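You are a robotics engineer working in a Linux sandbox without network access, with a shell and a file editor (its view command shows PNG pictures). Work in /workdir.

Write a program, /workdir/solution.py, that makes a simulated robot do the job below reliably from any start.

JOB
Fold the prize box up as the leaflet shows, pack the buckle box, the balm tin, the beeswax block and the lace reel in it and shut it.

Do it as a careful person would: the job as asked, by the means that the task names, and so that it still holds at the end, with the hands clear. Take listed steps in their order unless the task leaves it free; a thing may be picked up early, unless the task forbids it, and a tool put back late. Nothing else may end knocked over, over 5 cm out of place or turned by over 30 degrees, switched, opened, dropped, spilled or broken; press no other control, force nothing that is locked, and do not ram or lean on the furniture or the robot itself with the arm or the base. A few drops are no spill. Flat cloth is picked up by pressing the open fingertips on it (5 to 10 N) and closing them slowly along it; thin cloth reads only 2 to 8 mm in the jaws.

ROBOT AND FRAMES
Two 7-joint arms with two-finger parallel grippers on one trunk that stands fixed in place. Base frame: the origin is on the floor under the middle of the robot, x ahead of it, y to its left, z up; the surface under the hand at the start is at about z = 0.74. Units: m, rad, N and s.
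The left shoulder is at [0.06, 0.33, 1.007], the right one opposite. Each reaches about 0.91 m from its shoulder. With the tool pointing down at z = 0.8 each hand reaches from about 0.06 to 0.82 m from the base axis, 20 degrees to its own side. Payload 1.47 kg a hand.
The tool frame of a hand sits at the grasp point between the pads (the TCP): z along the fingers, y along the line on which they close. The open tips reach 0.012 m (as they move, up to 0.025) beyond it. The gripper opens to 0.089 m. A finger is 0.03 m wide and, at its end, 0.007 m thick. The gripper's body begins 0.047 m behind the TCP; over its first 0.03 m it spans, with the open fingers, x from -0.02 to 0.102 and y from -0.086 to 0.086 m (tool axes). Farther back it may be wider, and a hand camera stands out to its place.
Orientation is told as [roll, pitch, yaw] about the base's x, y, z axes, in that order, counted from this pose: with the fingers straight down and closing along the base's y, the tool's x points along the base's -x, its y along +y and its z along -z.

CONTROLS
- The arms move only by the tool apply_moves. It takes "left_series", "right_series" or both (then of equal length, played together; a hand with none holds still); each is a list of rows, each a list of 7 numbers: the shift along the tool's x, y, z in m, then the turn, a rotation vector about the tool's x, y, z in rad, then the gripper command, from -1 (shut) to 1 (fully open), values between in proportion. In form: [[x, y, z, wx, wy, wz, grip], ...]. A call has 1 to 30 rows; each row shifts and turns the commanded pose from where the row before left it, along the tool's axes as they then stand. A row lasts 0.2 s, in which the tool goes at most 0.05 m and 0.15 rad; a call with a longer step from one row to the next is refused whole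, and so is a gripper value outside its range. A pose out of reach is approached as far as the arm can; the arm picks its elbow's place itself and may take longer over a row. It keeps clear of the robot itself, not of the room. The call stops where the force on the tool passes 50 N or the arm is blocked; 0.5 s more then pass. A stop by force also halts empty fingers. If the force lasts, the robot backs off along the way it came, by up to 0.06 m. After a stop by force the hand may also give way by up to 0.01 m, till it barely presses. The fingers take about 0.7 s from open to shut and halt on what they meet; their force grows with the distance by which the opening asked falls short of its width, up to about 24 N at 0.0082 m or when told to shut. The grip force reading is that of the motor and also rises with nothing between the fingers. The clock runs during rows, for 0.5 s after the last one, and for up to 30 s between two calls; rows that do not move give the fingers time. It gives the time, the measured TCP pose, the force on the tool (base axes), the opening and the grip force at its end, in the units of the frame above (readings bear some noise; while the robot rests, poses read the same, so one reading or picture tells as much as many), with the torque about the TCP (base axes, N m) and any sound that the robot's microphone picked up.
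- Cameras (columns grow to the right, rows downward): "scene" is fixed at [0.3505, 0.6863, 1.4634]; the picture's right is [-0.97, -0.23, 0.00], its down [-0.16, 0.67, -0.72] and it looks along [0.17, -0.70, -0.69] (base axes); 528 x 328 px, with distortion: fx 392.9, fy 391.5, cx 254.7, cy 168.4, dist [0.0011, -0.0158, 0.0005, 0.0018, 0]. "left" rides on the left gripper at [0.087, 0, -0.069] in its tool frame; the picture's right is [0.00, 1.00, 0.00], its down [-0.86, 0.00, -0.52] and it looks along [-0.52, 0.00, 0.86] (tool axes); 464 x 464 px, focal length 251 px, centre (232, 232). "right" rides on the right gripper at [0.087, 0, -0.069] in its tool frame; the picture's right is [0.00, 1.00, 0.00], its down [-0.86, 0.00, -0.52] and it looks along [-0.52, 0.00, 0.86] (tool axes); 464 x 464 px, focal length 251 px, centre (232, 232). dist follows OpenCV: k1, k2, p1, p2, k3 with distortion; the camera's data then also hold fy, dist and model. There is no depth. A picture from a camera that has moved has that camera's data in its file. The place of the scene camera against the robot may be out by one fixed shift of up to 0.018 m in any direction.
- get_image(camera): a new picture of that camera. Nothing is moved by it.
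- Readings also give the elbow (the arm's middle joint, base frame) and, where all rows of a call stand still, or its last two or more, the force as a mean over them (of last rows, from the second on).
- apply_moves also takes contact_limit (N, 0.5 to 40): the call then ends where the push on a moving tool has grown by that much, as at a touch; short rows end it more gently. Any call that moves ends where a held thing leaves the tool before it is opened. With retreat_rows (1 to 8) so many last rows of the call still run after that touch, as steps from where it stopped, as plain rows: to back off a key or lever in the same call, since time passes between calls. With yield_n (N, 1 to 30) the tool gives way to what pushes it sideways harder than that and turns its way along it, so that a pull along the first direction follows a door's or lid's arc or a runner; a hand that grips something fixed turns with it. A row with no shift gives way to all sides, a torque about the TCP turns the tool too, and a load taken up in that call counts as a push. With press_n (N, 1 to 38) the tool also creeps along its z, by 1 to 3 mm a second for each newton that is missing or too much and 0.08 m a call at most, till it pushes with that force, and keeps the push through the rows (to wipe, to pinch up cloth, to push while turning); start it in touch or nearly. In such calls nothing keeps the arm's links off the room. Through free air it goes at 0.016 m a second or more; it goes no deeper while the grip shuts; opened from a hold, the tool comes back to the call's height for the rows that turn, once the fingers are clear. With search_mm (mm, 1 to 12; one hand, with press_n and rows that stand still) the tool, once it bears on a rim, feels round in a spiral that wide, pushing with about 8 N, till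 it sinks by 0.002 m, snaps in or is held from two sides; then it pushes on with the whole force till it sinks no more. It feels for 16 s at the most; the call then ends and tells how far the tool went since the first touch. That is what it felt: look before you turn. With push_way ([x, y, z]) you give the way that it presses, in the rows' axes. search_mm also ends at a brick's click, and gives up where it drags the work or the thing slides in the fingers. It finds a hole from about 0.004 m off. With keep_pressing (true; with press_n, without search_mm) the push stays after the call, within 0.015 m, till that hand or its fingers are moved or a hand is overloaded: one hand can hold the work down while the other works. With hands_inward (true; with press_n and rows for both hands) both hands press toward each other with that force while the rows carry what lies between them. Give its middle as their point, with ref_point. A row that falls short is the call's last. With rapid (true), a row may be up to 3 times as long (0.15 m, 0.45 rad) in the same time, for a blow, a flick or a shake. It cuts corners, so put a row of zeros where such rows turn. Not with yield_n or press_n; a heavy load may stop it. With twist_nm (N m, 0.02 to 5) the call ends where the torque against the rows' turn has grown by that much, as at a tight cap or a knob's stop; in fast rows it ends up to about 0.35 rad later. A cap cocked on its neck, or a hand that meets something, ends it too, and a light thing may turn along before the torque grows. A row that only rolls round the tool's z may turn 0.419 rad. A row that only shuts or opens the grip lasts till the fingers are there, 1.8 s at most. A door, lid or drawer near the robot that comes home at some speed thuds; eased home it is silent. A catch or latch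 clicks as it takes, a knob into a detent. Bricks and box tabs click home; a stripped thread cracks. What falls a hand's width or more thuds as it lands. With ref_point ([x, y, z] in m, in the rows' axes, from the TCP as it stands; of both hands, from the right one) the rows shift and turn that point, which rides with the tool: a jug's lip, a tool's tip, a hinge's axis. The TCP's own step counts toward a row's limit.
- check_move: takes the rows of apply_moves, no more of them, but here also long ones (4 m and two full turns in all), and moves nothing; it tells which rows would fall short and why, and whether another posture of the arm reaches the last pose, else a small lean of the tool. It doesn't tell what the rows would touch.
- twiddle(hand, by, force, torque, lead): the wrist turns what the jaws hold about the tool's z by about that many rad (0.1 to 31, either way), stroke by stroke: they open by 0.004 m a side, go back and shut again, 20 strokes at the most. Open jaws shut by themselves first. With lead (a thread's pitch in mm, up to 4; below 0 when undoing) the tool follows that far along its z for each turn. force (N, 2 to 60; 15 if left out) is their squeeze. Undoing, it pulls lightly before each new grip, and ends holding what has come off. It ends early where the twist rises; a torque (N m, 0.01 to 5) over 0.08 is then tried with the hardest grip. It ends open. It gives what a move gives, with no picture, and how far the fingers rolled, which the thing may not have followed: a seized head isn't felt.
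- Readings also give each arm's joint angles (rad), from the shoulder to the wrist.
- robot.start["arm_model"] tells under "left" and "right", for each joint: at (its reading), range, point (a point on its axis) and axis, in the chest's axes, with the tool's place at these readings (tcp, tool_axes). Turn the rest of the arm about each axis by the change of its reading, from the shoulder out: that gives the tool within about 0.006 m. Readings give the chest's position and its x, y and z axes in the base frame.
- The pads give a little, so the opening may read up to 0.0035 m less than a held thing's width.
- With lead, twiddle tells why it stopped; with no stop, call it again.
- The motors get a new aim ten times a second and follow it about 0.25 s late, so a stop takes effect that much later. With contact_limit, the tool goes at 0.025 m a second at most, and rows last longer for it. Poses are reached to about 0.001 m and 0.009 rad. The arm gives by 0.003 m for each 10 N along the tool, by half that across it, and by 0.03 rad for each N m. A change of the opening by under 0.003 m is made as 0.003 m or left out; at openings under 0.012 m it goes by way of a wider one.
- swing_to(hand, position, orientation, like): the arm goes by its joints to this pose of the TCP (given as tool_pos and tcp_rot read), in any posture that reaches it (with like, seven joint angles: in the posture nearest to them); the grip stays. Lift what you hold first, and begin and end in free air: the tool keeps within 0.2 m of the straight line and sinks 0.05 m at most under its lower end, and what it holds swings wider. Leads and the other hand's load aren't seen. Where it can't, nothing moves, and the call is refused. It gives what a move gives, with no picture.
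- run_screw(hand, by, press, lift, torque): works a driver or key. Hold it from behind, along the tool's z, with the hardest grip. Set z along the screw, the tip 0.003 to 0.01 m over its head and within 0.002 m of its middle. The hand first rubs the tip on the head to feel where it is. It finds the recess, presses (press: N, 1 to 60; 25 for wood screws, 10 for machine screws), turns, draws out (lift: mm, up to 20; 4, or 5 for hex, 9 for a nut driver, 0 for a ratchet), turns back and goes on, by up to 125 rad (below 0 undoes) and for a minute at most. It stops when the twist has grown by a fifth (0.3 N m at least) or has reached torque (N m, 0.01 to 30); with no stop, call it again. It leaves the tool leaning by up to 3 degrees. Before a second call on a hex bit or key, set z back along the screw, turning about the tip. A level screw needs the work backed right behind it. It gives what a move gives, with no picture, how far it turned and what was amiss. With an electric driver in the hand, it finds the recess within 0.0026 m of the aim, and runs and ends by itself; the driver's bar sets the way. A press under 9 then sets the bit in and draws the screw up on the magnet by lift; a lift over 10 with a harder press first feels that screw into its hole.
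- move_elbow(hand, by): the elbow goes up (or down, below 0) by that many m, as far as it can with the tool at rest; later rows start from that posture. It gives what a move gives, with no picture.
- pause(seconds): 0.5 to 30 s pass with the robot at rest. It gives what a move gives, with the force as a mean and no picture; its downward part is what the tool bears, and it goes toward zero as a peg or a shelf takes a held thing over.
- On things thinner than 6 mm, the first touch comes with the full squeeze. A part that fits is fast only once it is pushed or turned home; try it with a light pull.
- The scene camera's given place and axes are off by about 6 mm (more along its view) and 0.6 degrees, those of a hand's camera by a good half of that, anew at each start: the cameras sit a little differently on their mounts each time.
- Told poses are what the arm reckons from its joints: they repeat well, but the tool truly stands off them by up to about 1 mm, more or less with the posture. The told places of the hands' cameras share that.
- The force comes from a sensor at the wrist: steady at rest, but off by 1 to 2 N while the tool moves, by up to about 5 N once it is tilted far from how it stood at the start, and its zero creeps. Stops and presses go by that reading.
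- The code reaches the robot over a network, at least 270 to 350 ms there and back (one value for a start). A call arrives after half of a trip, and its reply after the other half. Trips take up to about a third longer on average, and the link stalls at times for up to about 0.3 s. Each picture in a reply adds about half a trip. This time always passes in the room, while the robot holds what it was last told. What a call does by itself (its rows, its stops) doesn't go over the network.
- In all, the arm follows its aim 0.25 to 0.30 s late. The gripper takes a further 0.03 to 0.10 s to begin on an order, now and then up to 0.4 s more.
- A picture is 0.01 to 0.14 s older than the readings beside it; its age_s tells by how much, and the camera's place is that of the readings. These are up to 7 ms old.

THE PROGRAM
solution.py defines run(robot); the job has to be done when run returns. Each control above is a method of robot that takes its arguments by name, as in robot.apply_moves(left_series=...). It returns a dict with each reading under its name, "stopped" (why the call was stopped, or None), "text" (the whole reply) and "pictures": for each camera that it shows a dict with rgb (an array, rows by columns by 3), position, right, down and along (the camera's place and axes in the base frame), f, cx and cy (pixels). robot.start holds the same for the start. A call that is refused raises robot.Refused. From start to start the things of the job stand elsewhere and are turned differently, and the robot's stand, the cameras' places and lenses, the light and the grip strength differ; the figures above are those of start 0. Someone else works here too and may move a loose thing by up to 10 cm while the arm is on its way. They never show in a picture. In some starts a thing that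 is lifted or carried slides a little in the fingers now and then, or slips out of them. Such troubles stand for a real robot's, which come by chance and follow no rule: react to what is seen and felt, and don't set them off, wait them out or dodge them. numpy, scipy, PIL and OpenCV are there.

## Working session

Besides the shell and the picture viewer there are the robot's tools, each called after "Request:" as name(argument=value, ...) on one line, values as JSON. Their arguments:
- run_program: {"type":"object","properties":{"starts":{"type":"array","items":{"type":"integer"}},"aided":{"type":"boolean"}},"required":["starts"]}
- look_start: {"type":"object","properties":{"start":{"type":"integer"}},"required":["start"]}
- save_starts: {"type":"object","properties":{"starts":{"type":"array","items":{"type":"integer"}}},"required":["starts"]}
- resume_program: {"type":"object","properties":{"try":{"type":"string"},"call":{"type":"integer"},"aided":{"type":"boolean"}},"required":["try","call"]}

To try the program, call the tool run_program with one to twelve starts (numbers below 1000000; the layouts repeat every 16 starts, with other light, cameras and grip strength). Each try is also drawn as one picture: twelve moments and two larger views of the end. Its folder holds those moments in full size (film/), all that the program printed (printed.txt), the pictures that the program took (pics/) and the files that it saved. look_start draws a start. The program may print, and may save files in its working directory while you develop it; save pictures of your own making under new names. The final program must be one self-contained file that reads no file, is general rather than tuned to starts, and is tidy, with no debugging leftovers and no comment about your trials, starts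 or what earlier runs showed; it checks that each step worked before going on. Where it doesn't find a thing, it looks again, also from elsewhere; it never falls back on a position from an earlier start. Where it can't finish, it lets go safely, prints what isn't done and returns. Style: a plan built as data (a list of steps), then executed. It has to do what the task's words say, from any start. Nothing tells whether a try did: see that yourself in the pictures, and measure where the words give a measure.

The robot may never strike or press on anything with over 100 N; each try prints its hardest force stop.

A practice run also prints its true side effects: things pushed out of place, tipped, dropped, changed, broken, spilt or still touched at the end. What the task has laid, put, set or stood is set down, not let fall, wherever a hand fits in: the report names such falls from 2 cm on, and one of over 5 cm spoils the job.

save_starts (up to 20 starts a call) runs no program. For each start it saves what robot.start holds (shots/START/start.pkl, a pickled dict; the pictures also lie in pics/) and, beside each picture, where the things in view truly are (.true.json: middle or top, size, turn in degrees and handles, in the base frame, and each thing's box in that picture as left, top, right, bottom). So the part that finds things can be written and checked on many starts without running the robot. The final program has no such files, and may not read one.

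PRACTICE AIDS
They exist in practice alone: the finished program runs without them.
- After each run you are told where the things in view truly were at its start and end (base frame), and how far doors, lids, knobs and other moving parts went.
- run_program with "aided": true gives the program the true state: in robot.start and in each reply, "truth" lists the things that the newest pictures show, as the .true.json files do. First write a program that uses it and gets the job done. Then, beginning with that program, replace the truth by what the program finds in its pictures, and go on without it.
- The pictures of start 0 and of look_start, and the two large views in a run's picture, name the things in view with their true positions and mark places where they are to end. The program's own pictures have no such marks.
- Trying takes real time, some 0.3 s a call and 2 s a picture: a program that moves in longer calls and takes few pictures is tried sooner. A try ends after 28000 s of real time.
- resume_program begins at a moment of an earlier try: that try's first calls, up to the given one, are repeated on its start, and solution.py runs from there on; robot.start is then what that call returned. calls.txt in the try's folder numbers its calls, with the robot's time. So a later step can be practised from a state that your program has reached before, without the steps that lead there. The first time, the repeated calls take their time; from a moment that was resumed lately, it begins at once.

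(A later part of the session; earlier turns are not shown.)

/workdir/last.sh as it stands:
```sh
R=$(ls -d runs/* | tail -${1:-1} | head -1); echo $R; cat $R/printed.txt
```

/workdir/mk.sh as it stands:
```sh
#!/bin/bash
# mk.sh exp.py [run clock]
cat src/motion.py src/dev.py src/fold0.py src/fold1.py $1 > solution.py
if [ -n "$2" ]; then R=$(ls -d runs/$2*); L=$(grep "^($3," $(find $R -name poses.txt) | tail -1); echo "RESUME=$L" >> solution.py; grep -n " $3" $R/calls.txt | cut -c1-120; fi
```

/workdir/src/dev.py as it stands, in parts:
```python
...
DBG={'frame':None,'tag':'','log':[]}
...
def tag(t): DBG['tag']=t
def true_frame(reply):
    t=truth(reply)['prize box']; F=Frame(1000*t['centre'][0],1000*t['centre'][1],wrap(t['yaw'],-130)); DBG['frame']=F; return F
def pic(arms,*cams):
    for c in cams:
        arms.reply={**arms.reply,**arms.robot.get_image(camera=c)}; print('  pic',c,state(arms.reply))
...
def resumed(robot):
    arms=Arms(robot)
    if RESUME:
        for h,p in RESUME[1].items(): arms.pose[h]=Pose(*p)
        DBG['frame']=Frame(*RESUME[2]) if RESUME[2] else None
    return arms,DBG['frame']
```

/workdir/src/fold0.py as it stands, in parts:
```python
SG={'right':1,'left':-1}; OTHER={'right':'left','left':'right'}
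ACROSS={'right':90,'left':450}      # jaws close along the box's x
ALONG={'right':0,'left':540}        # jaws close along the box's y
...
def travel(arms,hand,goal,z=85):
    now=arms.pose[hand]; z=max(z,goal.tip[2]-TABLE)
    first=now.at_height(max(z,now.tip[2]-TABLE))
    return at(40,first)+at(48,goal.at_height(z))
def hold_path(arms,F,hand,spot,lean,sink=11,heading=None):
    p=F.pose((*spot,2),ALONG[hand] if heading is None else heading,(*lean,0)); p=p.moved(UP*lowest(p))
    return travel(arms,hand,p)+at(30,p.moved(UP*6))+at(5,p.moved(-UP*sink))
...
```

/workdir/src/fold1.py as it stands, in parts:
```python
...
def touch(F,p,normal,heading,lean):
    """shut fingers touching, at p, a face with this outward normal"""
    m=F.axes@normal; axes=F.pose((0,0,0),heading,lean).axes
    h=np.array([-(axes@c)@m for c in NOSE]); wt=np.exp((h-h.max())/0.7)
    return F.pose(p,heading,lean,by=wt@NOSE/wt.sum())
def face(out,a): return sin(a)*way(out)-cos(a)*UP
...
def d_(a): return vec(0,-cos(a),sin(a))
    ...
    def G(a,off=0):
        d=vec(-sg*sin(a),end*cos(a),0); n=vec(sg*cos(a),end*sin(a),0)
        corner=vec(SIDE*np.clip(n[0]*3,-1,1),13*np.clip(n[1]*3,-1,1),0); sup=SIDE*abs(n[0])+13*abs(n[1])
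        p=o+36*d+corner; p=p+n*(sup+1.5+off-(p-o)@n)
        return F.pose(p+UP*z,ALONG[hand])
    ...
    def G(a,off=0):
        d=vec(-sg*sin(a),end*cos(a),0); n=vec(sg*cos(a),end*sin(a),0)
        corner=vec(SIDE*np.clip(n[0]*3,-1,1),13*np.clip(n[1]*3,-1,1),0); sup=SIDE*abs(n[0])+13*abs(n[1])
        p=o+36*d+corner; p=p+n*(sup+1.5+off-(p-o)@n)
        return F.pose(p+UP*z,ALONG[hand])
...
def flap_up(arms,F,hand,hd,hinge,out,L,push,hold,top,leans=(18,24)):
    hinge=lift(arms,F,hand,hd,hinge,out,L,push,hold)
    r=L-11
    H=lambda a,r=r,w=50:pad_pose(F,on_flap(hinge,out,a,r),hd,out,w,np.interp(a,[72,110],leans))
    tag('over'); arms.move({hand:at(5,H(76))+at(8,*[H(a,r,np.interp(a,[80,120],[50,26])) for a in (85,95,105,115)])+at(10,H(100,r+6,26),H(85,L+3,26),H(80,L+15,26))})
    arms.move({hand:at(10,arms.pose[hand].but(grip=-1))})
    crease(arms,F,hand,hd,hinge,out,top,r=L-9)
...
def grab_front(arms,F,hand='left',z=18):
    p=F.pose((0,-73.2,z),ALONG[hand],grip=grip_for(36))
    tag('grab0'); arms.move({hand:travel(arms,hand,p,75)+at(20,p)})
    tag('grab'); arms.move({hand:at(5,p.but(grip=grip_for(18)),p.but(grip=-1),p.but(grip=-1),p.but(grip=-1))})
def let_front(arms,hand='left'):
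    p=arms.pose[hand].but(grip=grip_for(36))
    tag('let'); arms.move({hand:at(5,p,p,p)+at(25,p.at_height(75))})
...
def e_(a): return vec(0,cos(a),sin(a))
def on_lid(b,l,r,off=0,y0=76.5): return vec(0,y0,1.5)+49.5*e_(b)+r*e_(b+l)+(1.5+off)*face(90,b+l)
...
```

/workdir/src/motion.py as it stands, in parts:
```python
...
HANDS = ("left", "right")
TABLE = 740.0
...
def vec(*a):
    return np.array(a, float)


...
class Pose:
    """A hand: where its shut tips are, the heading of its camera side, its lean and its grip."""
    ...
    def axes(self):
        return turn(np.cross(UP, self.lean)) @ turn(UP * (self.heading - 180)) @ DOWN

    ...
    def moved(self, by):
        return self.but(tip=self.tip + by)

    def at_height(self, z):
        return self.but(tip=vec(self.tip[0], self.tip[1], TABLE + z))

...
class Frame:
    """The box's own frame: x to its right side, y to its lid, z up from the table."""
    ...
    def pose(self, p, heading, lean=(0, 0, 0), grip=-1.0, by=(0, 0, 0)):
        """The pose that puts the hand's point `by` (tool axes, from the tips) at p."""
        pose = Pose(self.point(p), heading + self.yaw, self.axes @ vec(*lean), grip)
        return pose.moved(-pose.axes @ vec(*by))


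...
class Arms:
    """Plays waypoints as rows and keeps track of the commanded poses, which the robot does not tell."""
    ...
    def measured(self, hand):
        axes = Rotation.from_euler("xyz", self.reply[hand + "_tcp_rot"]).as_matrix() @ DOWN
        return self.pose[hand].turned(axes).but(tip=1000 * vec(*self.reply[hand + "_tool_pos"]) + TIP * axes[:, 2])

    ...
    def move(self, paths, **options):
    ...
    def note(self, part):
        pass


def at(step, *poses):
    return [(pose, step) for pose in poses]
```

Request:
resume_program(try="034_start11", call=97, aided=true)

```text
start 11: the program ran to its end; ended at 440 s after 74 calls; force stops 0; side effects: none; picture: runs/044_start11/film.png
truly, at the start (base frame, m): prize box middle [0.411, -0.125, 0.741], turned -90.0 degrees; buckle box middle [0.55, 0.165, 0.762], turned -147.0 degrees; prize box inside top [0.412, -0.125, 0.743], turned -90.0 degrees; balm tin middle [0.491, 0.258, 0.762], turned -147.0 degrees; beeswax block middle [0.406, 0.204, 0.761], turned -147.0 degrees; lace reel middle [0.466, 0.111, 0.762], turned -147.0 degrees; prize box back wall middle [0.512, -0.124, 0.741], turned to -0.0 degrees (shut 90.0, open 0.0); prize box left back ear middle [0.511, -0.008, 0.741], turned to 0.0 degrees (shut 90.0, open 0.0); prize box left side middle [0.41, -0.009, 0.741], turned to 0.0 degrees (shut 90.0, open 0.0); prize box lid middle [0.608, -0.124, 0.741], turned to 0.0 degrees (shut 90.0, open 0.0); prize box right back ear middle [0.512, -0.24, 0.741], turned to 0.0 degrees (shut 90.0, open 0.0); prize box right side middle [0.411, -0.241, 0.741], turned to 0.0 degrees (shut 90.0, open 0.0); prize box left lid wing middle [0.611, -0.018, 0.741],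 turned to 0.0 degrees (shut 90.0, open 0.0); prize box front wall middle [0.309, -0.125, 0.741], turned to -0.0 degrees (shut 90.0, open 0.0); prize box right lid wing middle [0.611, -0.23, 0.741], turned to 0.0 degrees (shut 90.0, open 0.0); small prize board middle [0.481, 0.18, 0.746], turned -147.0 degrees
truly, at the end (base frame, m): prize box middle [0.402, -0.11, 0.742], turned -91.0 degrees; buckle box middle [0.55, 0.165, 0.762], turned -147.0 degrees; prize box inside top [0.404, -0.11, 0.744], turned -91.0 degrees; balm tin middle [0.491, 0.258, 0.762], turned -147.0 degrees; beeswax block middle [0.406, 0.204, 0.761], turned -147.0 degrees; lace reel middle [0.466, 0.111, 0.762], turned -147.0 degrees; prize box left back ear middle [0.479, -0.047, 0.767], turned to 82.4 degrees (shut 90.0, open 0.0); prize box left side middle [0.402, -0.019, 0.767], turned to 90.5 degrees (shut 90.0, open 0.0); prize box lid flap middle [0.69, -0.113, 0.755], turned to 1.1 degrees (shut 90.0, open 0.0); prize box right lid wing middle [0.6, -0.197, 0.766], turned to 94.5 degrees (shut 90.0, open 0.0); prize box lid middle [0.599, -0.112, 0.747], turned to 6.1 degrees (shut 90.0, open 0.0); box leaflet middle [0.834, -0.266, 0.873], turned -99.0 degrees; prize box left lid wing middle [0.601, -0.025, 0.766], turned to 91.4 degrees (shut 90.0, open 0.0); prize box back wall middle [0.503, -0.111, 0.742], turned to -1.8 degrees (shut 90.0, open 0.0); prize box wall top middle [0.328, -0.109, 0.791], turned to 90.9 degrees (shut 90.0, open 0.0); prize box inner wall middle [0.332, -0.109, 0.766], turned to 88.3 degrees (shut 90.0, open 0.0)
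truly, parts that move: prize box back wall turns from 90 (shut) to 0 (open) degrees: -0 at the start, -1.9 to -0 on the way, -1.8 at the end; prize box left back ear turns from 90 (shut) to 0 (open) degrees: 0 at the start, 0 to 82.5 on the way, 82.4 at the end; prize box left side turns from 90 (shut) to 0 (open) degrees: 0 at the start, 0 to 90.5 on the way, 90.5 at the end; prize box lid turns from 90 (shut) to 0 (open) degrees: 0 at the start, -0.1 to 17.3 on the way, 6.1 at the end; prize box right back ear turns from 90 (shut) to 0 (open) degrees: 0 at the start, 0 to 84.3 on the way, 84.2 at the end; prize box right side turns from 90 (shut) to 0 (open) degrees: 0 at the start, 0 to 90.6 on the way, 90.5 at the end; prize box left lid wing turns from 90 (shut) to 0 (open) degrees: 0 at the start, 0 to 152.8 on the way, 91.4 at the end; prize box front wall turns from 90 (shut) to 0 (open) degrees: -0 at the start, -0 to 90.2 on the way, 89.4 at the end
 
Back t=300.3 R(-0.3,236.0,119.2) e0.7/0.2 w58 box(0,0,2) 0/0 
Back t=303.0 R(0.1,235.5,236.1) e1.1/0.3 box(0,0,2) 0/0 
Lay t=309.3 R(-0.2,241.6,4.0) e1.0/0.4 rF(0.1,-0.6,0.8) box(0,0,3) 0/0 BW=-2 LID=2 
Lay t=315.2 box(0,0,3) 0/0 
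Off t=317.6 R(0.2,242.4,124.6) e0.7/0.3 box(0,0,2) 0/0 LID=6 
  pic right box(0,0,2) 0/0
swing t=325.0 L(93.2,-0.2,18.3) e0.3/0.2 box(20,-0,2) 90/0 
  pic right box(-0,-1,2) 0/0
  pic left box(-0,-1,2) 0/0
[ 399. -110.  740.] -90.0
Hold t=334.9 L(-18.5,205.7,7.6) e11.1/0.4 lF(-4.2,-4.9,15.8) box(1,2,8) 0/2 LID=4 
  pic right box(1,2,8) 0/2
   edge at -0.7 preload 12.7 z -1.0
over t=353.0 lF(-6.1,-2.4,15.1) R(85.1,211.1,60.0) e1.4/0.2 w26 box(-4,4,8) 0/2 RW=52 
over t=354.3 lF(-6.0,-2.5,15.0) R(84.3,211.9,60.1) e1.1/0.2 box(-4,4,8) 0/2 
crease t=359.7 lF(-5.6,-2.0,14.8) R(65.9,212.7,13.9) e2.6/0.3 rF(3.2,-1.7,2.6) box(-4,4,8) 0/2 RW=153 
crease t=363.6 lF(-5.5,-2.0,14.7) rF(3.2,-1.5,2.5) box(-4,4,8) 0/2 
   est 151.6 aim 161
crease t=364.7 lF(-5.5,-2.1,14.8) R(65.3,212.7,13.3) e3.1/0.4 rF(2.9,-1.4,2.7) box(-4,4,8) 0/2 RW=155 
crease t=368.5 lF(-5.4,-2.0,14.8) rF(3.1,-1.4,2.4) box(-4,4,8) 0/2 
   est 153.2 aim 163.4
crease t=369.6 lF(-5.5,-2.0,14.8) R(64.8,212.8,12.5) e3.0/0.3 rF(3.2,-1.0,2.1) box(-4,4,8) 0/2 RW=158 
crease t=373.6 lF(-5.5,-2.0,14.7) rF(3.0,-1.1,2.4) box(-4,4,8) 0/2 
   est 154.7 aim 164.6
crease t=379.4 lF(-5.5,-1.8,14.8) rF(2.9,-0.9,2.1) box(-4,4,8) 0/2 
ease t=382.5 lF(-5.3,-1.8,14.4) R(113.1,211.7,70.1) e0.3/0.2 box(-4,4,8) 0/2 RW=94 
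Hold t=390.7 R(18.5,206.0,8.5) e12.0/0.4 rF(1.3,-8.6,20.2) box(-4,3,8) 0/2 
  pic left box(-4,3,8) 0/2
   edge at 0.6 preload 12.1 z -1.0
over t=410.1 L(-86.2,211.6,59.0) e0.4/0.2 w26 rF(5.6,-1.0,16.4) box(1,5,8) -1/2 LW=52 
over t=411.6 L(-86.4,211.5,59.5) e0.7/0.2 rF(5.6,-1.7,17.0) box(1,5,8) -1/2 
crease t=417.1 L(-67.1,212.9,14.5) e3.1/0.2 lF(-3.8,-1.7,2.9) rF(5.1,-1.6,16.7) box(1,5,8) -1/2 LW=148 
crease t=420.9 lF(-3.5,-1.4,2.6) rF(5.2,-2.0,16.9) box(1,5,8) -1/2 
   est 151.0 aim 161
crease t=422.0 L(-65.9,213.4,13.3) e3.3/0.2 lF(-3.3,-1.0,2.6) rF(5.1,-1.9,17.1) box(1,5,8) -1/2 LW=153 
crease t=425.9 lF(-3.4,-0.9,2.6) rF(5.1,-1.6,17.1) box(1,5,8) -1/2 
   est 153.6 aim 163.8
crease t=431.8 lF(-3.3,-1.0,2.6) rF(5.1,-1.7,16.6) box(0,5,8) -1/2 
ease t=434.7 L(-115.0,212.4,70.5) e0.9/0.3 rF(5.2,-1.5,16.8) box(0,5,8) -1/2 LW=91 
Apart t=438.8 L(-120.2,60.4,120.6) e0.7/0.4 R(59.7,279.4,120.4) e0.8/0.4 box(0,3,2) -1/0 LID=6 
  pic right box(0,3,2) -1/0
  pic left box(0,3,2) -1/0
```

```bash
cd /workdir; cut -c1-170 runs/044_start11/printed.txt | head -22
```

```text
swing t=271.1 L(-86.8,52.2,19.1) e1.1/0.1 box(-13,53,2) -90/0 RS=91 LS=90 RFE=90 LFE=90 RBE=84 LBE=82 FW=90 WT=92 IW=88 
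  pic right box(0,0,2) 0/0
   edge at -1.4 preload 5.5 z -0.7
Raise t=285.2 lF(0.2,-6.0,-0.2) R(-1.5,270.1,52.6) e3.9/0.6 w60 rF(-0.3,6.1,0.5) box(-0,-3,2) 0/0 LID=8 FL=2 
Raise t=287.4 lF(0.3,-5.9,0.8) R(-1.2,252.4,99.9) e3.3/0.6 w59 rF(0.2,5.3,1.5) box(-0,-3,2) 0/0 LID=17 FL=4 
Raise t=290.6 R(-0.3,208.2,160.7) e0.8/0.2 w58 box(0,1,2) 0/0 LID=8 FL=1 
Raise t=293.5 R(-0.1,145.1,208.6) e0.9/0.2 w58 box(0,0,2) 0/0 
Stand t=296.6 R(0.3,30.8,223.3) e1.0/0.3 w58 box(0,0,2) 0/0 
Back t=300.3 R(-0.3,236.0,119.2) e0.7/0.2 w58 box(0,0,2) 0/0 
Back t=303.0 R(0.1,235.5,236.1) e1.1/0.3 box(0,0,2) 0/0 
Lay t=309.3 R(-0.2,241.6,4.0) e1.0/0.4 rF(0.1,-0.6,0.8) box(0,0,3) 0/0 BW=-2 LID=2 
Lay t=315.2 box(0,0,3) 0/0 
Off t=317.6 R(0.2,242.4,124.6) e0.7/0.3 box(0,0,2) 0/0 LID=6 
  pic right box(0,0,2) 0/0
swing t=325.0 L(93.2,-0.2,18.3) e0.3/0.2 box(20,-0,2) 90/0 
  pic right box(-0,-1,2) 0/0
  pic left box(-0,-1,2) 0/0
[ 399. -110.  740.] -90.0
Hold t=334.9 L(-18.5,205.7,7.6) e11.1/0.4 lF(-4.2,-4.9,15.8) box(1,2,8) 0/2 LID=4 
  pic right box(1,2,8) 0/2
   edge at -0.7 preload 12.7 z -1.0
over t=353.0 lF(-6.1,-2.4,15.1) R(85.1,211.1,60.0) e1.4/0.2 w26 box(-4,4,8) 0/2 RW=52 
```

View /workdir/runs/044_start11/film.png

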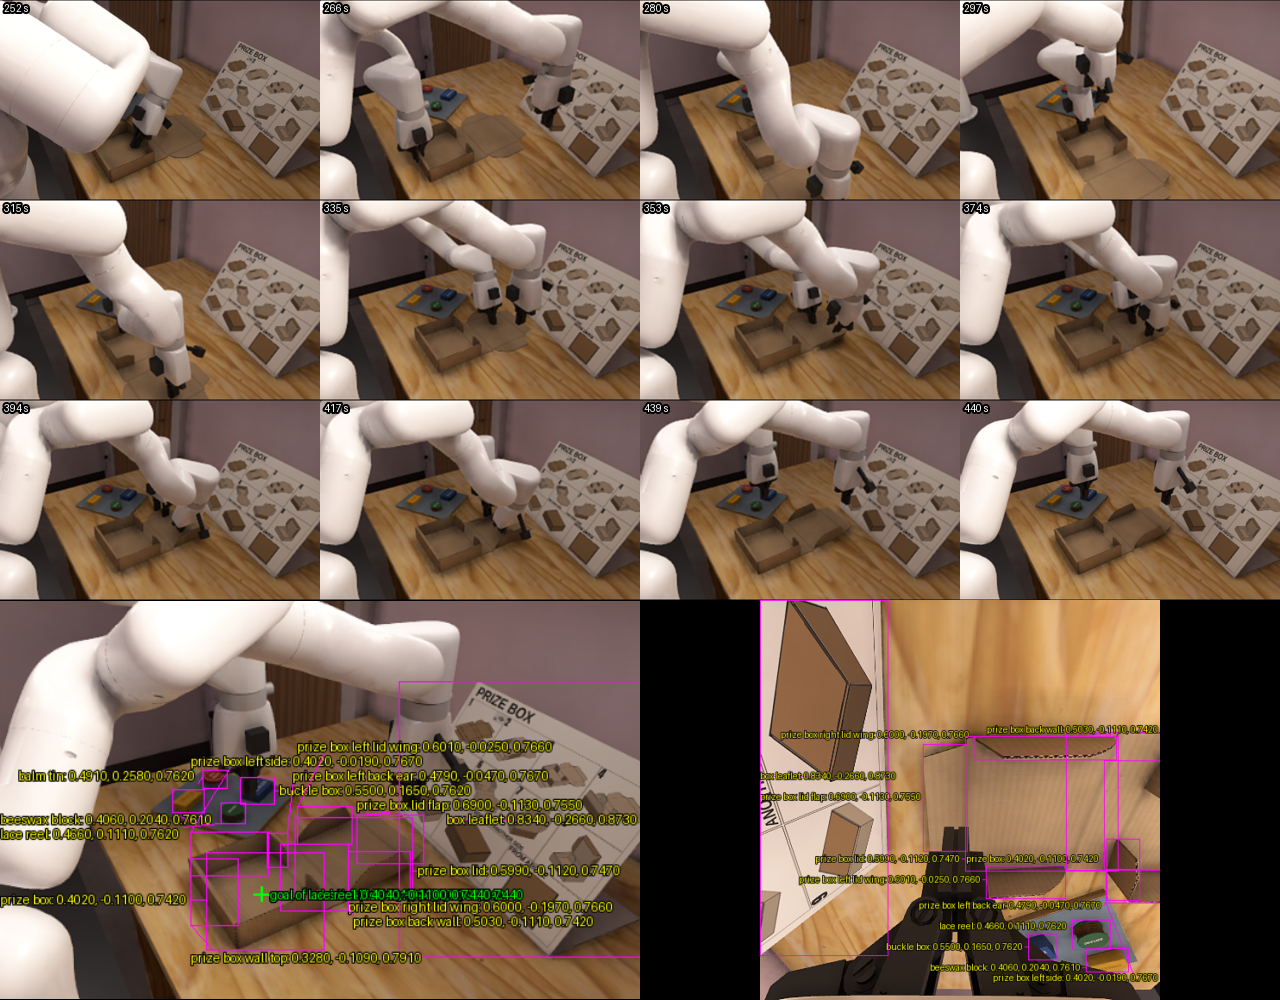

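```bash
cd /workdir; cat > e14.py <<'EOF'
def slide(arms,F,G):
    n=int(np.ceil((np.linalg.norm(G.origin-F.origin)+3*abs(G.yaw-F.yaw))/15))
    Fs=[Frame(*(F.origin+(G.origin-F.origin)*s)[:2],F.yaw+(G.yaw-F.yaw)*s) for s in np.linspace(0,1,n+1)[1:]]
    tag('swing'); arms.move({'left':at(25,*[f.pose((0,-73.2,18.5),540) for f in Fs])})
    DBG['frame']=G
def tilt_tray(arms,F,top=42):
    tag('Hold'); arms.move({'right':hold_path(arms,F,'right',(0,112),(0,24),8,180)})
    T=lambda a:F.pose(vec(0,76.5,1.5)+149.7*d_(a)+17*e_(90-a),540,(0,a,0))
    for aa in ((5,10),(15,20),(30,top)):
        tag('Tilt'); arms.move({'left':at(8,*[T(a) for a in aa])})
    arms.reply=arms.robot.pause(seconds=2); arms.note({})
    tag('Untilt'); arms.move({'left':at(15,*[T(a) for a in (30,20,10,4,0)])})
    p=arms.pose['right']
    tag('Off'); arms.move({'right':at(20,p.moved(-p.axes[:,2]*110))})
def push_pose(F,b,l,off=0,r=120,edge=144.5):
    a=b+l; lean=np.interp(a,[50,100,170],[38,25,12])
    if a<52: return F.pose(on_lid(b,l,edge)+vec(0,off,0),180,(0,lean,0),by=(0,-13,-np.interp(a,[6,14],[8,23])))
    return touch(F,on_lid(b,l,r,off),face(90,a),180,(0,lean,0))
def back_up(arms,F):
    hand='right'; hd=180
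    P=lambda b,l,off=0:push_pose(F,b,l,off,165,183)
    first=P(4,0,22)
    tag('Behind'); arms.move({hand:travel(arms,hand,first,120)+at(25,first)})
    for ks in (((4,0),(9,0),(14,0)),((25,1),(35,2),(45,3),(55,4)),((65,4),(75,4),(85,5),(90,6))):
        tag('Stand'); arms.move({hand:at(12,*[P(*k) for k in ks])}); pic(arms,'scene')
    tag('Back'); arms.move({hand:at(25,*[P(*k) for k in ((70,4),(55,3),(40,2),(30,2))])+at(25,P(30,5,25),P(30,5,25).at_height(235))}); pic(arms,'scene')
    D=lambda b,off=0:touch(F,on_lid(b,0,110,-3-off),-face(90,b),hd,(0,-10,0))
    tag('Lay'); arms.move({hand:at(25,D(60,5).at_height(235),D(60,5))+at(15,*[D(b) for b in (50,40,30,20,10,4)])+at(3,D(0,-1))})
    arms.reply=arms.robot.pause(seconds=8); arms.note({})
    tag('Off'); arms.move({hand:at(20,D(0,140))}); pic(arms,'scene')
def run(robot):
    arms,F=resumed(robot); F=true_frame(robot.start)
    tag('apart'); arms.move({'right':travel(arms,'right',F.pose((200,250,150),180)),'left':travel(arms,'left',F.pose((0,-73,90),540))})
    grab_front(arms,F); G=Frame(420,-110,-180); slide(arms,F,G)
    pic(arms,'scene'); tilt_tray(arms,G)
    pic(arms,'scene')
    back_up(arms,G)
    tag('apart'); arms.move({'right':travel(arms,'right',G.pose((0,300,200),180))})
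    H=Frame(400,-110,-90); slide(arms,G,H); let_front(arms); pic(arms,'scene'); F=true_frame(arms.reply); print(F.origin,F.yaw)
    for hand in ('right','left'):
        sg=SG[hand]
        tag('apart'); arms.move({h:travel(arms,h,F.pose((SG[h]*130,200,130),ACROSS[h] if h==hand else ALONG[h])) for h in HANDS})
        tag('Hold'); arms.move({OTHER[hand]:hold_path(arms,F,OTHER[hand],(-sg*20,205),(-sg*22,0))}); pic(arms,'scene')
        flap_up(arms,F,hand,ACROSS[hand],(sg*87,212),90-90*sg,39,14,None,155)
    tag('Apart'); arms.move({'right':travel(arms,'right',F.pose((60,280,150),0)),'left':travel(arms,'left',F.pose((-120,60,150),540))})
    pic(arms,'scene')
EOF
sh mk.sh e14.py 034 258.1
```

```text
96:96 258.1 s apply_moves
```

Request:
resume_program(try="034_start11", call=97, aided=true)

```text
start 11: the program crashed; ended at 283 s after 9 calls; force stops 0; side effects: prize box front is still touched; prize box inner is still touched; prize box back is still touched; picture: runs/045_start11/film.png
truly, at the start (base frame, m): prize box middle [0.411, -0.125, 0.741], turned -90.0 degrees; buckle box middle [0.55, 0.165, 0.762], turned -147.0 degrees; prize box inside top [0.412, -0.125, 0.743], turned -90.0 degrees; balm tin middle [0.491, 0.258, 0.762], turned -147.0 degrees; beeswax block middle [0.406, 0.204, 0.761], turned -147.0 degrees; lace reel middle [0.466, 0.111, 0.762], turned -147.0 degrees; prize box back wall middle [0.512, -0.124, 0.741], turned to -0.0 degrees (shut 90.0, open 0.0); prize box left back ear middle [0.511, -0.008, 0.741], turned to 0.0 degrees (shut 90.0, open 0.0); prize box left side middle [0.41, -0.009, 0.741], turned to 0.0 degrees (shut 90.0, open 0.0); prize box lid middle [0.608, -0.124, 0.741], turned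 to 0.0 degrees (shut 90.0, open 0.0); prize box right back ear middle [0.512, -0.24, 0.741], turned to 0.0 degrees (shut 90.0, open 0.0); prize box right side middle [0.411, -0.241, 0.741], turned to 0.0 degrees (shut 90.0, open 0.0); prize box left lid wing middle [0.611, -0.018, 0.741], turned to 0.0 degrees (shut 90.0, open 0.0); prize box front wall middle [0.309, -0.125, 0.741], turned to -0.0 degrees (shut 90.0, open 0.0); prize box right lid wing middle [0.611, -0.23, 0.741], turned to 0.0 degrees (shut 90.0, open 0.0); small prize board middle [0.481, 0.18, 0.746], turned -147.0 degrees
truly, at the end (base frame, m): prize box middle [0.42, -0.122, 0.783], turned -180.0 degrees; prize box inside top [0.42, -0.124, 0.783], turned -180.0 degrees; beeswax block middle [0.406, 0.204, 0.761], turned -147.0 degrees; prize box wall top middle [0.42, -0.086, 0.863], turned to 92.0 degrees (shut 90.0, open 0.0); prize box front wall middle [0.42, -0.07, 0.845], turned to 89.5 degrees (shut 90.0, open 0.0); prize box inner wall middle [0.42, -0.076, 0.841], turned to 88.6 degrees (shut 90.0, open 0.0); prize box back wall middle [0.42, -0.211, 0.741], turned to 32.5 degrees (shut 90.0, open 0.0); prize box right front ear middle [0.357, -0.073, 0.843], turned to 89.6 degrees (shut 90.0, open 0.0); prize box left front ear middle [0.482, -0.073, 0.843], turned to 89.6 degrees (shut 90.0, open 0.0); prize box left back ear middle [0.485, -0.199, 0.763], turned to 84.0 degrees (shut 90.0, open 0.0); prize box right back ear middle [0.356, -0.199, 0.763], turned to 84.9 degrees (shut 90.0, open 0.0); prize box lid middle [0.421, -0.307, 0.742], turned to 0.9 degrees (shut 90.0, open 0.0); prize box right side middle [0.328, -0.135, 0.804], turned to 89.8 degrees (shut 90.0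, open 0.0); prize box left side middle [0.512, -0.134, 0.804], turned to 89.2 degrees (shut 90.0, open 0.0); prize box right lid wing middle [0.315, -0.311, 0.743], turned to 0.3 degrees (shut 90.0, open 0.0); prize box left lid wing middle [0.527, -0.309, 0.743], turned to 0.0 degrees (shut 90.0, open 0.0)
truly, parts that move: prize box back wall turns from 90 (shut) to 0 (open) degrees: -0 at the start, -0 to 32.5 on the way, 32.5 at the end; prize box left back ear turns from 90 (shut) to 0 (open) degrees: 0 at the start, 0 to 84 on the way, 84 at the end; prize box left side turns from 90 (shut) to 0 (open) degrees: 0 at the start, 0 to 90.5 on the way, 89.2 at the end; prize box lid turns from 90 (shut) to 0 (open) degrees: 0 at the start, -0.1 to 0.9 on the way, 0.9 at the end; prize box right back ear turns from 90 (shut) to 0 (open) degrees: 0 at the start, 0 to 84.9 on the way, 84.9 at the end; prize box right side turns from 90 (shut) to 0 (open) degrees: 0 at the start, 0 to 90.6 on the way, 89.8 at the end; prize box left lid wing turns from 90 (shut) to 0 (open) degrees: 0 at the start, 0 to 0 on the way, 0 at the end; prize box front wall turns from 90 (shut) to 0 (open) degrees: -0 at the start, -0 to 89.6 on the way, 89.5 at the end
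swing t=271.1 L(-86.8,52.2,19.1) e1.1/0.1 box(-13,53,2) -90/0 RS=91 LS=90 RFE=90 LFE=90 RBE=84 LBE=82 FW=90 WT=92 IW=88 
  pic scene box(0,0,2) 0/0
Hold t=276.8 R(-1.0,112.1,3.6) e7.0/0.5 rF(7.8,0.6,21.2) box(0,0,2) 0/0 
Tilt t=278.5 L(0.7,-68.6,44.7) e1.0/0.3 lF(-0.3,-1.4,-0.9) rF(7.2,-0.0,20.5) box(0,1,15) 0/10 BW=10 
Tilt t=280.2 L(0.5,-59.4,68.3) e1.3/0.4 lF(-0.4,-1.3,-1.1) rF(7.6,0.5,20.8) box(0,4,28) 0/20 BW=20 
Tilt t=282.3 L(0.2,-41.4,96.0) e25.7/9.6 lF(-0.2,-2.6,-0.3) rF(7.5,0.8,20.7) box(0,12,43) 0/33 LBE=84 BW=32 left hand out of reach, approached as far as the arm can: row 6 (row 6: the arm would meet the other arm; short by 0.007 m and 0.035 rad)
Traceback (most recent call last):
  File "solution.py", line 641, in run
    pic(arms,'scene'); tilt_tray(arms,G)
                       ~~~~~~~~~^^^^^^^^
  File "solution.py", line 616, in tilt_tray
    tag('Tilt'); arms.move({'left':at(8,*[T(a) for a in aa])})
                 ~~~~~~~~~^^^^^^^^^^^^^^^^^^^^^^^^^^^^^^^^^^^^
  File "solution.py", line 178, in move
    raise Trouble("the " + short[0] + " hand did not reach its place")
<run_path>.Trouble: the left hand did not reach its place
```

```bash
cd /workdir; sh last.sh | cut -c1-170 | head -24
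```

```text
runs/045_start11
swing t=271.1 L(-86.8,52.2,19.1) e1.1/0.1 box(-13,53,2) -90/0 RS=91 LS=90 RFE=90 LFE=90 RBE=84 LBE=82 FW=90 WT=92 IW=88 
  pic scene box(0,0,2) 0/0
Hold t=276.8 R(-1.0,112.1,3.6) e7.0/0.5 rF(7.8,0.6,21.2) box(0,0,2) 0/0 
Tilt t=278.5 L(0.7,-68.6,44.7) e1.0/0.3 lF(-0.3,-1.4,-0.9) rF(7.2,-0.0,20.5) box(0,1,15) 0/10 BW=10 
Tilt t=280.2 L(0.5,-59.4,68.3) e1.3/0.4 lF(-0.4,-1.3,-1.1) rF(7.6,0.5,20.8) box(0,4,28) 0/20 BW=20 
Tilt t=282.3 L(0.2,-41.4,96.0) e25.7/9.6 lF(-0.2,-2.6,-0.3) rF(7.5,0.8,20.7) box(0,12,43) 0/33 LBE=84 BW=32 left hand out of reach, approached as far as the arm can: row 
Traceback (most recent call last):
  File "solution.py", line 641, in run
    pic(arms,'scene'); tilt_tray(arms,G)
                       ~~~~~~~~~^^^^^^^^
  File "solution.py", line 616, in tilt_tray
    tag('Tilt'); arms.move({'left':at(8,*[T(a) for a in aa])})
                 ~~~~~~~~~^^^^^^^^^^^^^^^^^^^^^^^^^^^^^^^^^^^^
  File "solution.py", line 178, in move
    raise Trouble("the " + short[0] + " hand did not reach its place")
<run_path>.Trouble: the left hand did not reach its place
```

```bash
cd /workdir; sed -i 's/top=42/top=38/; s/(0,112),(0,24),8,180/(0,110),(0,36),4,180/' e14.py; sh mk.sh e14.py 034 258.1
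```

```text
96:96 258.1 s apply_moves
```

Request:
resume_program(try="034_start11", call=97, aided=true)

```text
start 11: the program ran to its end; ended at 438 s after 70 calls; force stops 0; side effects: none; picture: runs/046_start11/film.png
truly, at the start (base frame, m): prize box middle [0.411, -0.125, 0.741], turned -90.0 degrees; buckle box middle [0.55, 0.165, 0.762], turned -147.0 degrees; prize box inside top [0.412, -0.125, 0.743], turned -90.0 degrees; balm tin middle [0.491, 0.258, 0.762], turned -147.0 degrees; beeswax block middle [0.406, 0.204, 0.761], turned -147.0 degrees; lace reel middle [0.466, 0.111, 0.762], turned -147.0 degrees; prize box back wall middle [0.512, -0.124, 0.741], turned to -0.0 degrees (shut 90.0, open 0.0); prize box left back ear middle [0.511, -0.008, 0.741], turned to 0.0 degrees (shut 90.0, open 0.0); prize box left side middle [0.41, -0.009, 0.741], turned to 0.0 degrees (shut 90.0, open 0.0); prize box lid middle [0.608, -0.124, 0.741], turned to 0.0 degrees (shut 90.0, open 0.0); prize box right back ear middle [0.512, -0.24, 0.741], turned to 0.0 degrees (shut 90.0, open 0.0); prize box right side middle [0.411, -0.241, 0.741], turned to 0.0 degrees (shut 90.0, open 0.0); prize box left lid wing middle [0.611, -0.018, 0.741], turned to 0.0 degrees (shut 90.0, open 0.0); prize box front wall middle [0.309, -0.125, 0.741], turned to -0.0 degrees (shut 90.0, open 0.0); prize box right lid wing middle [0.611, -0.23, 0.741], turned to 0.0 degrees (shut 90.0, open 0.0); small prize board middle [0.481, 0.18, 0.746], turned -147.0 degrees
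truly, at the end (base frame, m): prize box middle [0.401, -0.104, 0.741], turned -91.0 degrees; buckle box middle [0.55, 0.165, 0.762], turned -147.0 degrees; prize box inside top [0.403, -0.104, 0.743], turned -91.0 degrees; balm tin middle [0.491, 0.258, 0.762], turned -147.0 degrees; beeswax block middle [0.406, 0.204, 0.761], turned -147.0 degrees; lace reel middle [0.466, 0.111, 0.762], turned -147.0 degrees; prize box lid flap middle [0.688, -0.108, 0.768], turned to 1.3 degrees (shut 90.0, open 0.0); prize box left back ear middle [0.479, -0.04, 0.766], turned to 82.4 degrees (shut 90.0, open 0.0); prize box left side middle [0.402, -0.012, 0.766], turned to 89.4 degrees (shut 90.0, open 0.0); prize box right lid wing middle [0.597, -0.193, 0.775], turned to 93.0 degrees (shut 90.0, open 0.0); prize box lid middle [0.598, -0.107, 0.757], turned to -0.4 degrees (shut 90.0, open 0.0); box leaflet middle [0.834, -0.266, 0.873], turned -99.0 degrees; prize box left front ear middle [0.329, -0.04, 0.766], turned to 89.6 degrees (shut 90.0, open 0.0); prize box left lid wing middle [0.601, -0.002, 0.762], turned to 15.0 degrees (shut 90.0, open 0.0); prize box back wall middle [0.502, -0.105, 0.745], turned to 7.4 degrees (shut 90.0, open 0.0); prize box wall top middle [0.328, -0.103, 0.79], turned to 90.7 degrees (shut 90.0, open 0.0)
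truly, parts that move: prize box back wall turns from 90 (shut) to 0 (open) degrees: -0 at the start, -0 to 85.6 on the way, 7.4 at the end; prize box left back ear turns from 90 (shut) to 0 (open) degrees: 0 at the start, 0 to 89.3 on the way, 82.4 at the end; prize box left side turns from 90 (shut) to 0 (open) degrees: 0 at the start, 0 to 90.5 on the way, 89.4 at the end; prize box lid turns from 90 (shut) to 0 (open) degrees: 0 at the start, -2.8 to 13.1 on the way, -0.4 at the end; prize box right back ear turns from 90 (shut) to 0 (open) degrees: 0 at the start, 0 to 89.3 on the way, 84.2 at the end; prize box right side turns from 90 (shut) to 0 (open) degrees: 0 at the start, 0 to 90.6 on the way, 89.5 at the end; prize box left lid wing turns from 90 (shut) to 0 (open) degrees: 0 at the start, 0 to 30.7 on the way, 15 at the end; prize box front wall turns from 90 (shut) to 0 (open) degrees: -0 at the start, -0 to 90.5 on the way, 89.4 at the end
x(-1,0,2) 0/0 BW=5 
  pic scene box(-1,0,2) 0/0
Behind t=294.1 R(0.5,335.3,3.1) e1.4/0.1 rF(1.0,-2.3,5.2) box(0,0,2) 0/0 
Stand t=296.2 R(0.2,298.6,30.7) e0.6/0.5 box(0,0,2) 0/0 
  pic scene box(0,0,2) 0/0
Stand t=300.9 R(-0.5,197.9,169.9) e0.7/0.4 rF(0.0,0.9,-1.0) box(-1,1,4) 0/1 RBE=86 LID=13 FL=2 
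  pic scene box(0,1,4) 0/1 LBE=86 BW=46
Stand t=305.2 lF(0.3,-0.8,-0.5) R(0.1,68.5,203.8) e0.7/0.4 box(0,0,3) 0/1 RBE=89 LBE=89 BW=85 LID=11 
  pic scene box(0,0,3) 0/1
Back t=310.4 R(0.8,290.7,236.0) e1.4/0.2 box(0,0,2) 0/0 RBE=85 LBE=84 BW=34 LID=0 
  pic scene box(0,0,2) 0/0
Lay t=317.7 R(0.7,241.5,4.5) e1.6/0.3 rF(0.5,0.4,1.8) box(-1,0,2) 0/0 BW=2 LID=-3 
Lay t=326.6 rF(0.3,0.3,1.7) box(-1,0,2) 0/0 
Off t=329.1 R(1.1,242.1,145.3) e1.6/0.3 box(0,0,2) 0/0 LBE=83 BW=5 
  pic scene box(0,0,2) 0/0
swing t=336.4 L(93.2,-0.4,19.1) e0.7/0.1 box(20,-1,2) 90/0 
  pic scene box(-1,0,1) 0/0 WT=91
[ 400. -109.  740.] -90.0
Hold t=345.2 L(-19.1,205.4,7.7) e11.1/0.4 lF(-4.4,-6.9,15.8) box(0,0,8) 0/5 LID=-0 
  pic scene box(0,0,8) 0/5
   edge at -1.4 preload 12.3 z -1.0
over t=363.4 lF(-5.4,-2.9,13.9) R(84.0,211.8,60.6) e1.7/0.3 w26 box(-6,1,9) 0/5 RW=52 
over t=365.0 lF(-5.1,-2.9,13.7) R(83.9,211.8,59.6) e0.4/0.2 box(-5,1,9) 0/5 
crease t=370.4 lF(-5.3,-3.0,14.1) R(65.0,212.8,14.6) e3.1/0.3 rF(3.1,-1.4,2.9) box(-5,1,9) 0/5 RW=152 
crease t=374.2 lF(-4.9,-2.7,13.6) rF(3.1,-1.0,2.5) box(-5,1,9) 0/5 
   est 151.3 aim 161
crease t=375.4 lF(-5.0,-2.8,13.7) R(64.4,212.8,13.2) e3.1/0.3 rF(3.1,-1.1,2.5) box(-5,1,9) 0/5 RW=155 
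crease t=379.3 lF(-5.1,-2.5,13.7) rF(2.8,-1.1,2.4) box(-5,1,9) 0/5 
   est 153.6 aim 163.6
crease t=385.2 lF(-5.0,-2.5,13.6) rF(3.0,-1.0,2.5) box(-5,1,9) 0/5 
ease t=388.1 lF(-4.9,-2.4,13.6) R(112.4,211.4,70.9) e1.1/0.2 box(-5,1,9) 0/5 RW=93 
Hold t=395.7 R(19.7,205.7,8.4) e11.9/0.3 rF(2.1,-11.4,22.2) box(-5,1,10) 0/6 BW=6 
  pic scene box(-5,1,10) 0/6
   edge at 5.5 preload 11.6 z -1.0
over t=413.8 L(-92.2,211.8,60.1) e1.6/0.4 w26 rF(2.6,-1.1,17.0) box(-5,2,10) -1/6 LW=21 
over t=415.1 L(-91.8,212.2,59.5) e0.5/0.4 rF(2.6,-0.9,16.9) box(-5,2,10) -1/6 
crease t=420.5 L(-71.5,212.1,12.6) e1.1/0.2 rF(2.4,-2.2,17.9) box(-5,2,10) -1/6 LW=15 
crease t=424.4 rF(2.1,-1.6,17.4) box(-5,2,10) -1/6 
   est 153.7 aim 161
crease t=430.3 rF(2.2,-1.9,17.3) box(-5,2,10) -1/6 
ease t=433.2 L(-119.5,211.7,70.1) e0.4/0.2 rF(2.2,-1.1,17.2) box(-5,2,10) -1/6 
Apart t=437.3 L(-120.2,60.4,150.2) e0.5/0.3 R(59.7,280.2,150.8) e0.9/0.3 box(-5,1,1) -1/0 
  pic scene box(-5,1,1) -1/0
```

```bash
cd /workdir; sh last.sh | cut -c1-170 | head -28
```

```text
runs/046_start11
swing t=271.3 L(-86.4,52.8,18.5) e0.3/0.1 box(-13,53,2) -90/0 RS=91 LS=90 RFE=90 LFE=90 RBE=84 LBE=82 FW=90 WT=92 IW=88 
  pic scene box(0,1,2) 0/0
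Hold t=277.0 lF(-0.8,-0.9,0.3) R(-0.7,110.4,5.1) e3.4/0.2 rF(2.8,0.2,8.6) box(0,0,2) 0/0 
Tilt t=278.7 L(0.4,-68.4,44.4) e0.6/0.4 lF(-0.1,0.4,-1.5) rF(2.7,-1.1,9.8) box(0,1,16) 0/10 BW=9 
Tilt t=280.5 L(0.4,-59.4,69.6) e1.4/0.5 lF(-0.3,-2.9,0.5) rF(3.1,-1.0,10.9) box(0,5,30) 0/19 BW=15 LID=4 
Tilt t=282.8 L(-0.3,-31.6,108.0) e1.2/0.3 lF(-1.3,-2.8,0.8) rF(2.6,1.0,9.7) box(0,17,50) 0/37 LBE=84 BW=35 
Tilt t=285.7 lF(-1.1,-2.8,0.5) rF(2.5,1.1,9.8) box(0,17,50) 0/37 LID=2 
Untilt t=288.5 L(-0.1,-72.5,20.1) e1.8/0.5 lF(-0.8,0.9,-0.3) rF(1.9,0.9,9.4) box(0,1,2) 0/1 LBE=82 BW=1 LID=0 
Off t=290.6 R(0.3,175.0,91.2) e0.6/0.1 box(-1,0,2) 0/0 BW=5 
  pic scene box(-1,0,2) 0/0
Behind t=294.1 R(0.5,335.3,3.1) e1.4/0.1 rF(1.0,-2.3,5.2) box(0,0,2) 0/0 
Stand t=296.2 R(0.2,298.6,30.7) e0.6/0.5 box(0,0,2) 0/0 
  pic scene box(0,0,2) 0/0
Stand t=300.9 R(-0.5,197.9,169.9) e0.7/0.4 rF(0.0,0.9,-1.0) box(-1,1,4) 0/1 RBE=86 LID=13 FL=2 
  pic scene box(0,1,4) 0/1 LBE=86 BW=46
Stand t=305.2 lF(0.3,-0.8,-0.5) R(0.1,68.5,203.8) e0.7/0.4 box(0,0,3) 0/1 RBE=89 LBE=89 BW=85 LID=11 
  pic scene box(0,0,3) 0/1
Back t=310.4 R(0.8,290.7,236.0) e1.4/0.2 box(0,0,2) 0/0 RBE=85 LBE=84 BW=34 LID=0 
  pic scene box(0,0,2) 0/0
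Lay t=317.7 R(0.7,241.5,4.5) e1.6/0.3 rF(0.5,0.4,1.8) box(-1,0,2) 0/0 BW=2 LID=-3 
Lay t=326.6 rF(0.3,0.3,1.7) box(-1,0,2) 0/0 
Off t=329.1 R(1.1,242.1,145.3) e1.6/0.3 box(0,0,2) 0/0 LBE=83 BW=5 
  pic scene box(0,0,2) 0/0
swing t=336.4 L(93.2,-0.4,19.1) e0.7/0.1 box(20,-1,2) 90/0 
  pic scene box(-1,0,1) 0/0 WT=91
[ 400. -109.  740.] -90.0
Hold t=345.2 L(-19.1,205.4,7.7) e11.1/0.4 lF(-4.4,-6.9,15.8) box(0,0,8) 0/5 LID=-0 
```

```bash
cd /workdir; cat > e15.py <<'EOF'
def run(robot):
    arms=Arms(robot); out=[]
    for x in (330,580):
        tag('turn'); arms.move({'left':at(45,Pose((x,210,TABLE+320),180)),'right':at(45,Pose((x,-260,TABLE+320),180))})
        for c in HANDS:
            r=robot.get_image(camera=c); out.append((c,r['pictures'][c],arms.measured(c).tcp,arms.measured(c).axes,r.get('truth')))
    r=robot.get_image(camera='scene'); out.append(('scene',r['pictures']['scene'],None,None,r.get('truth')))
    pickle.dump((out,robot.start.get('truth')),open('survey.pkl','wb'))
EOF
sh mk.sh e15.py
```

```text
(no output)
```

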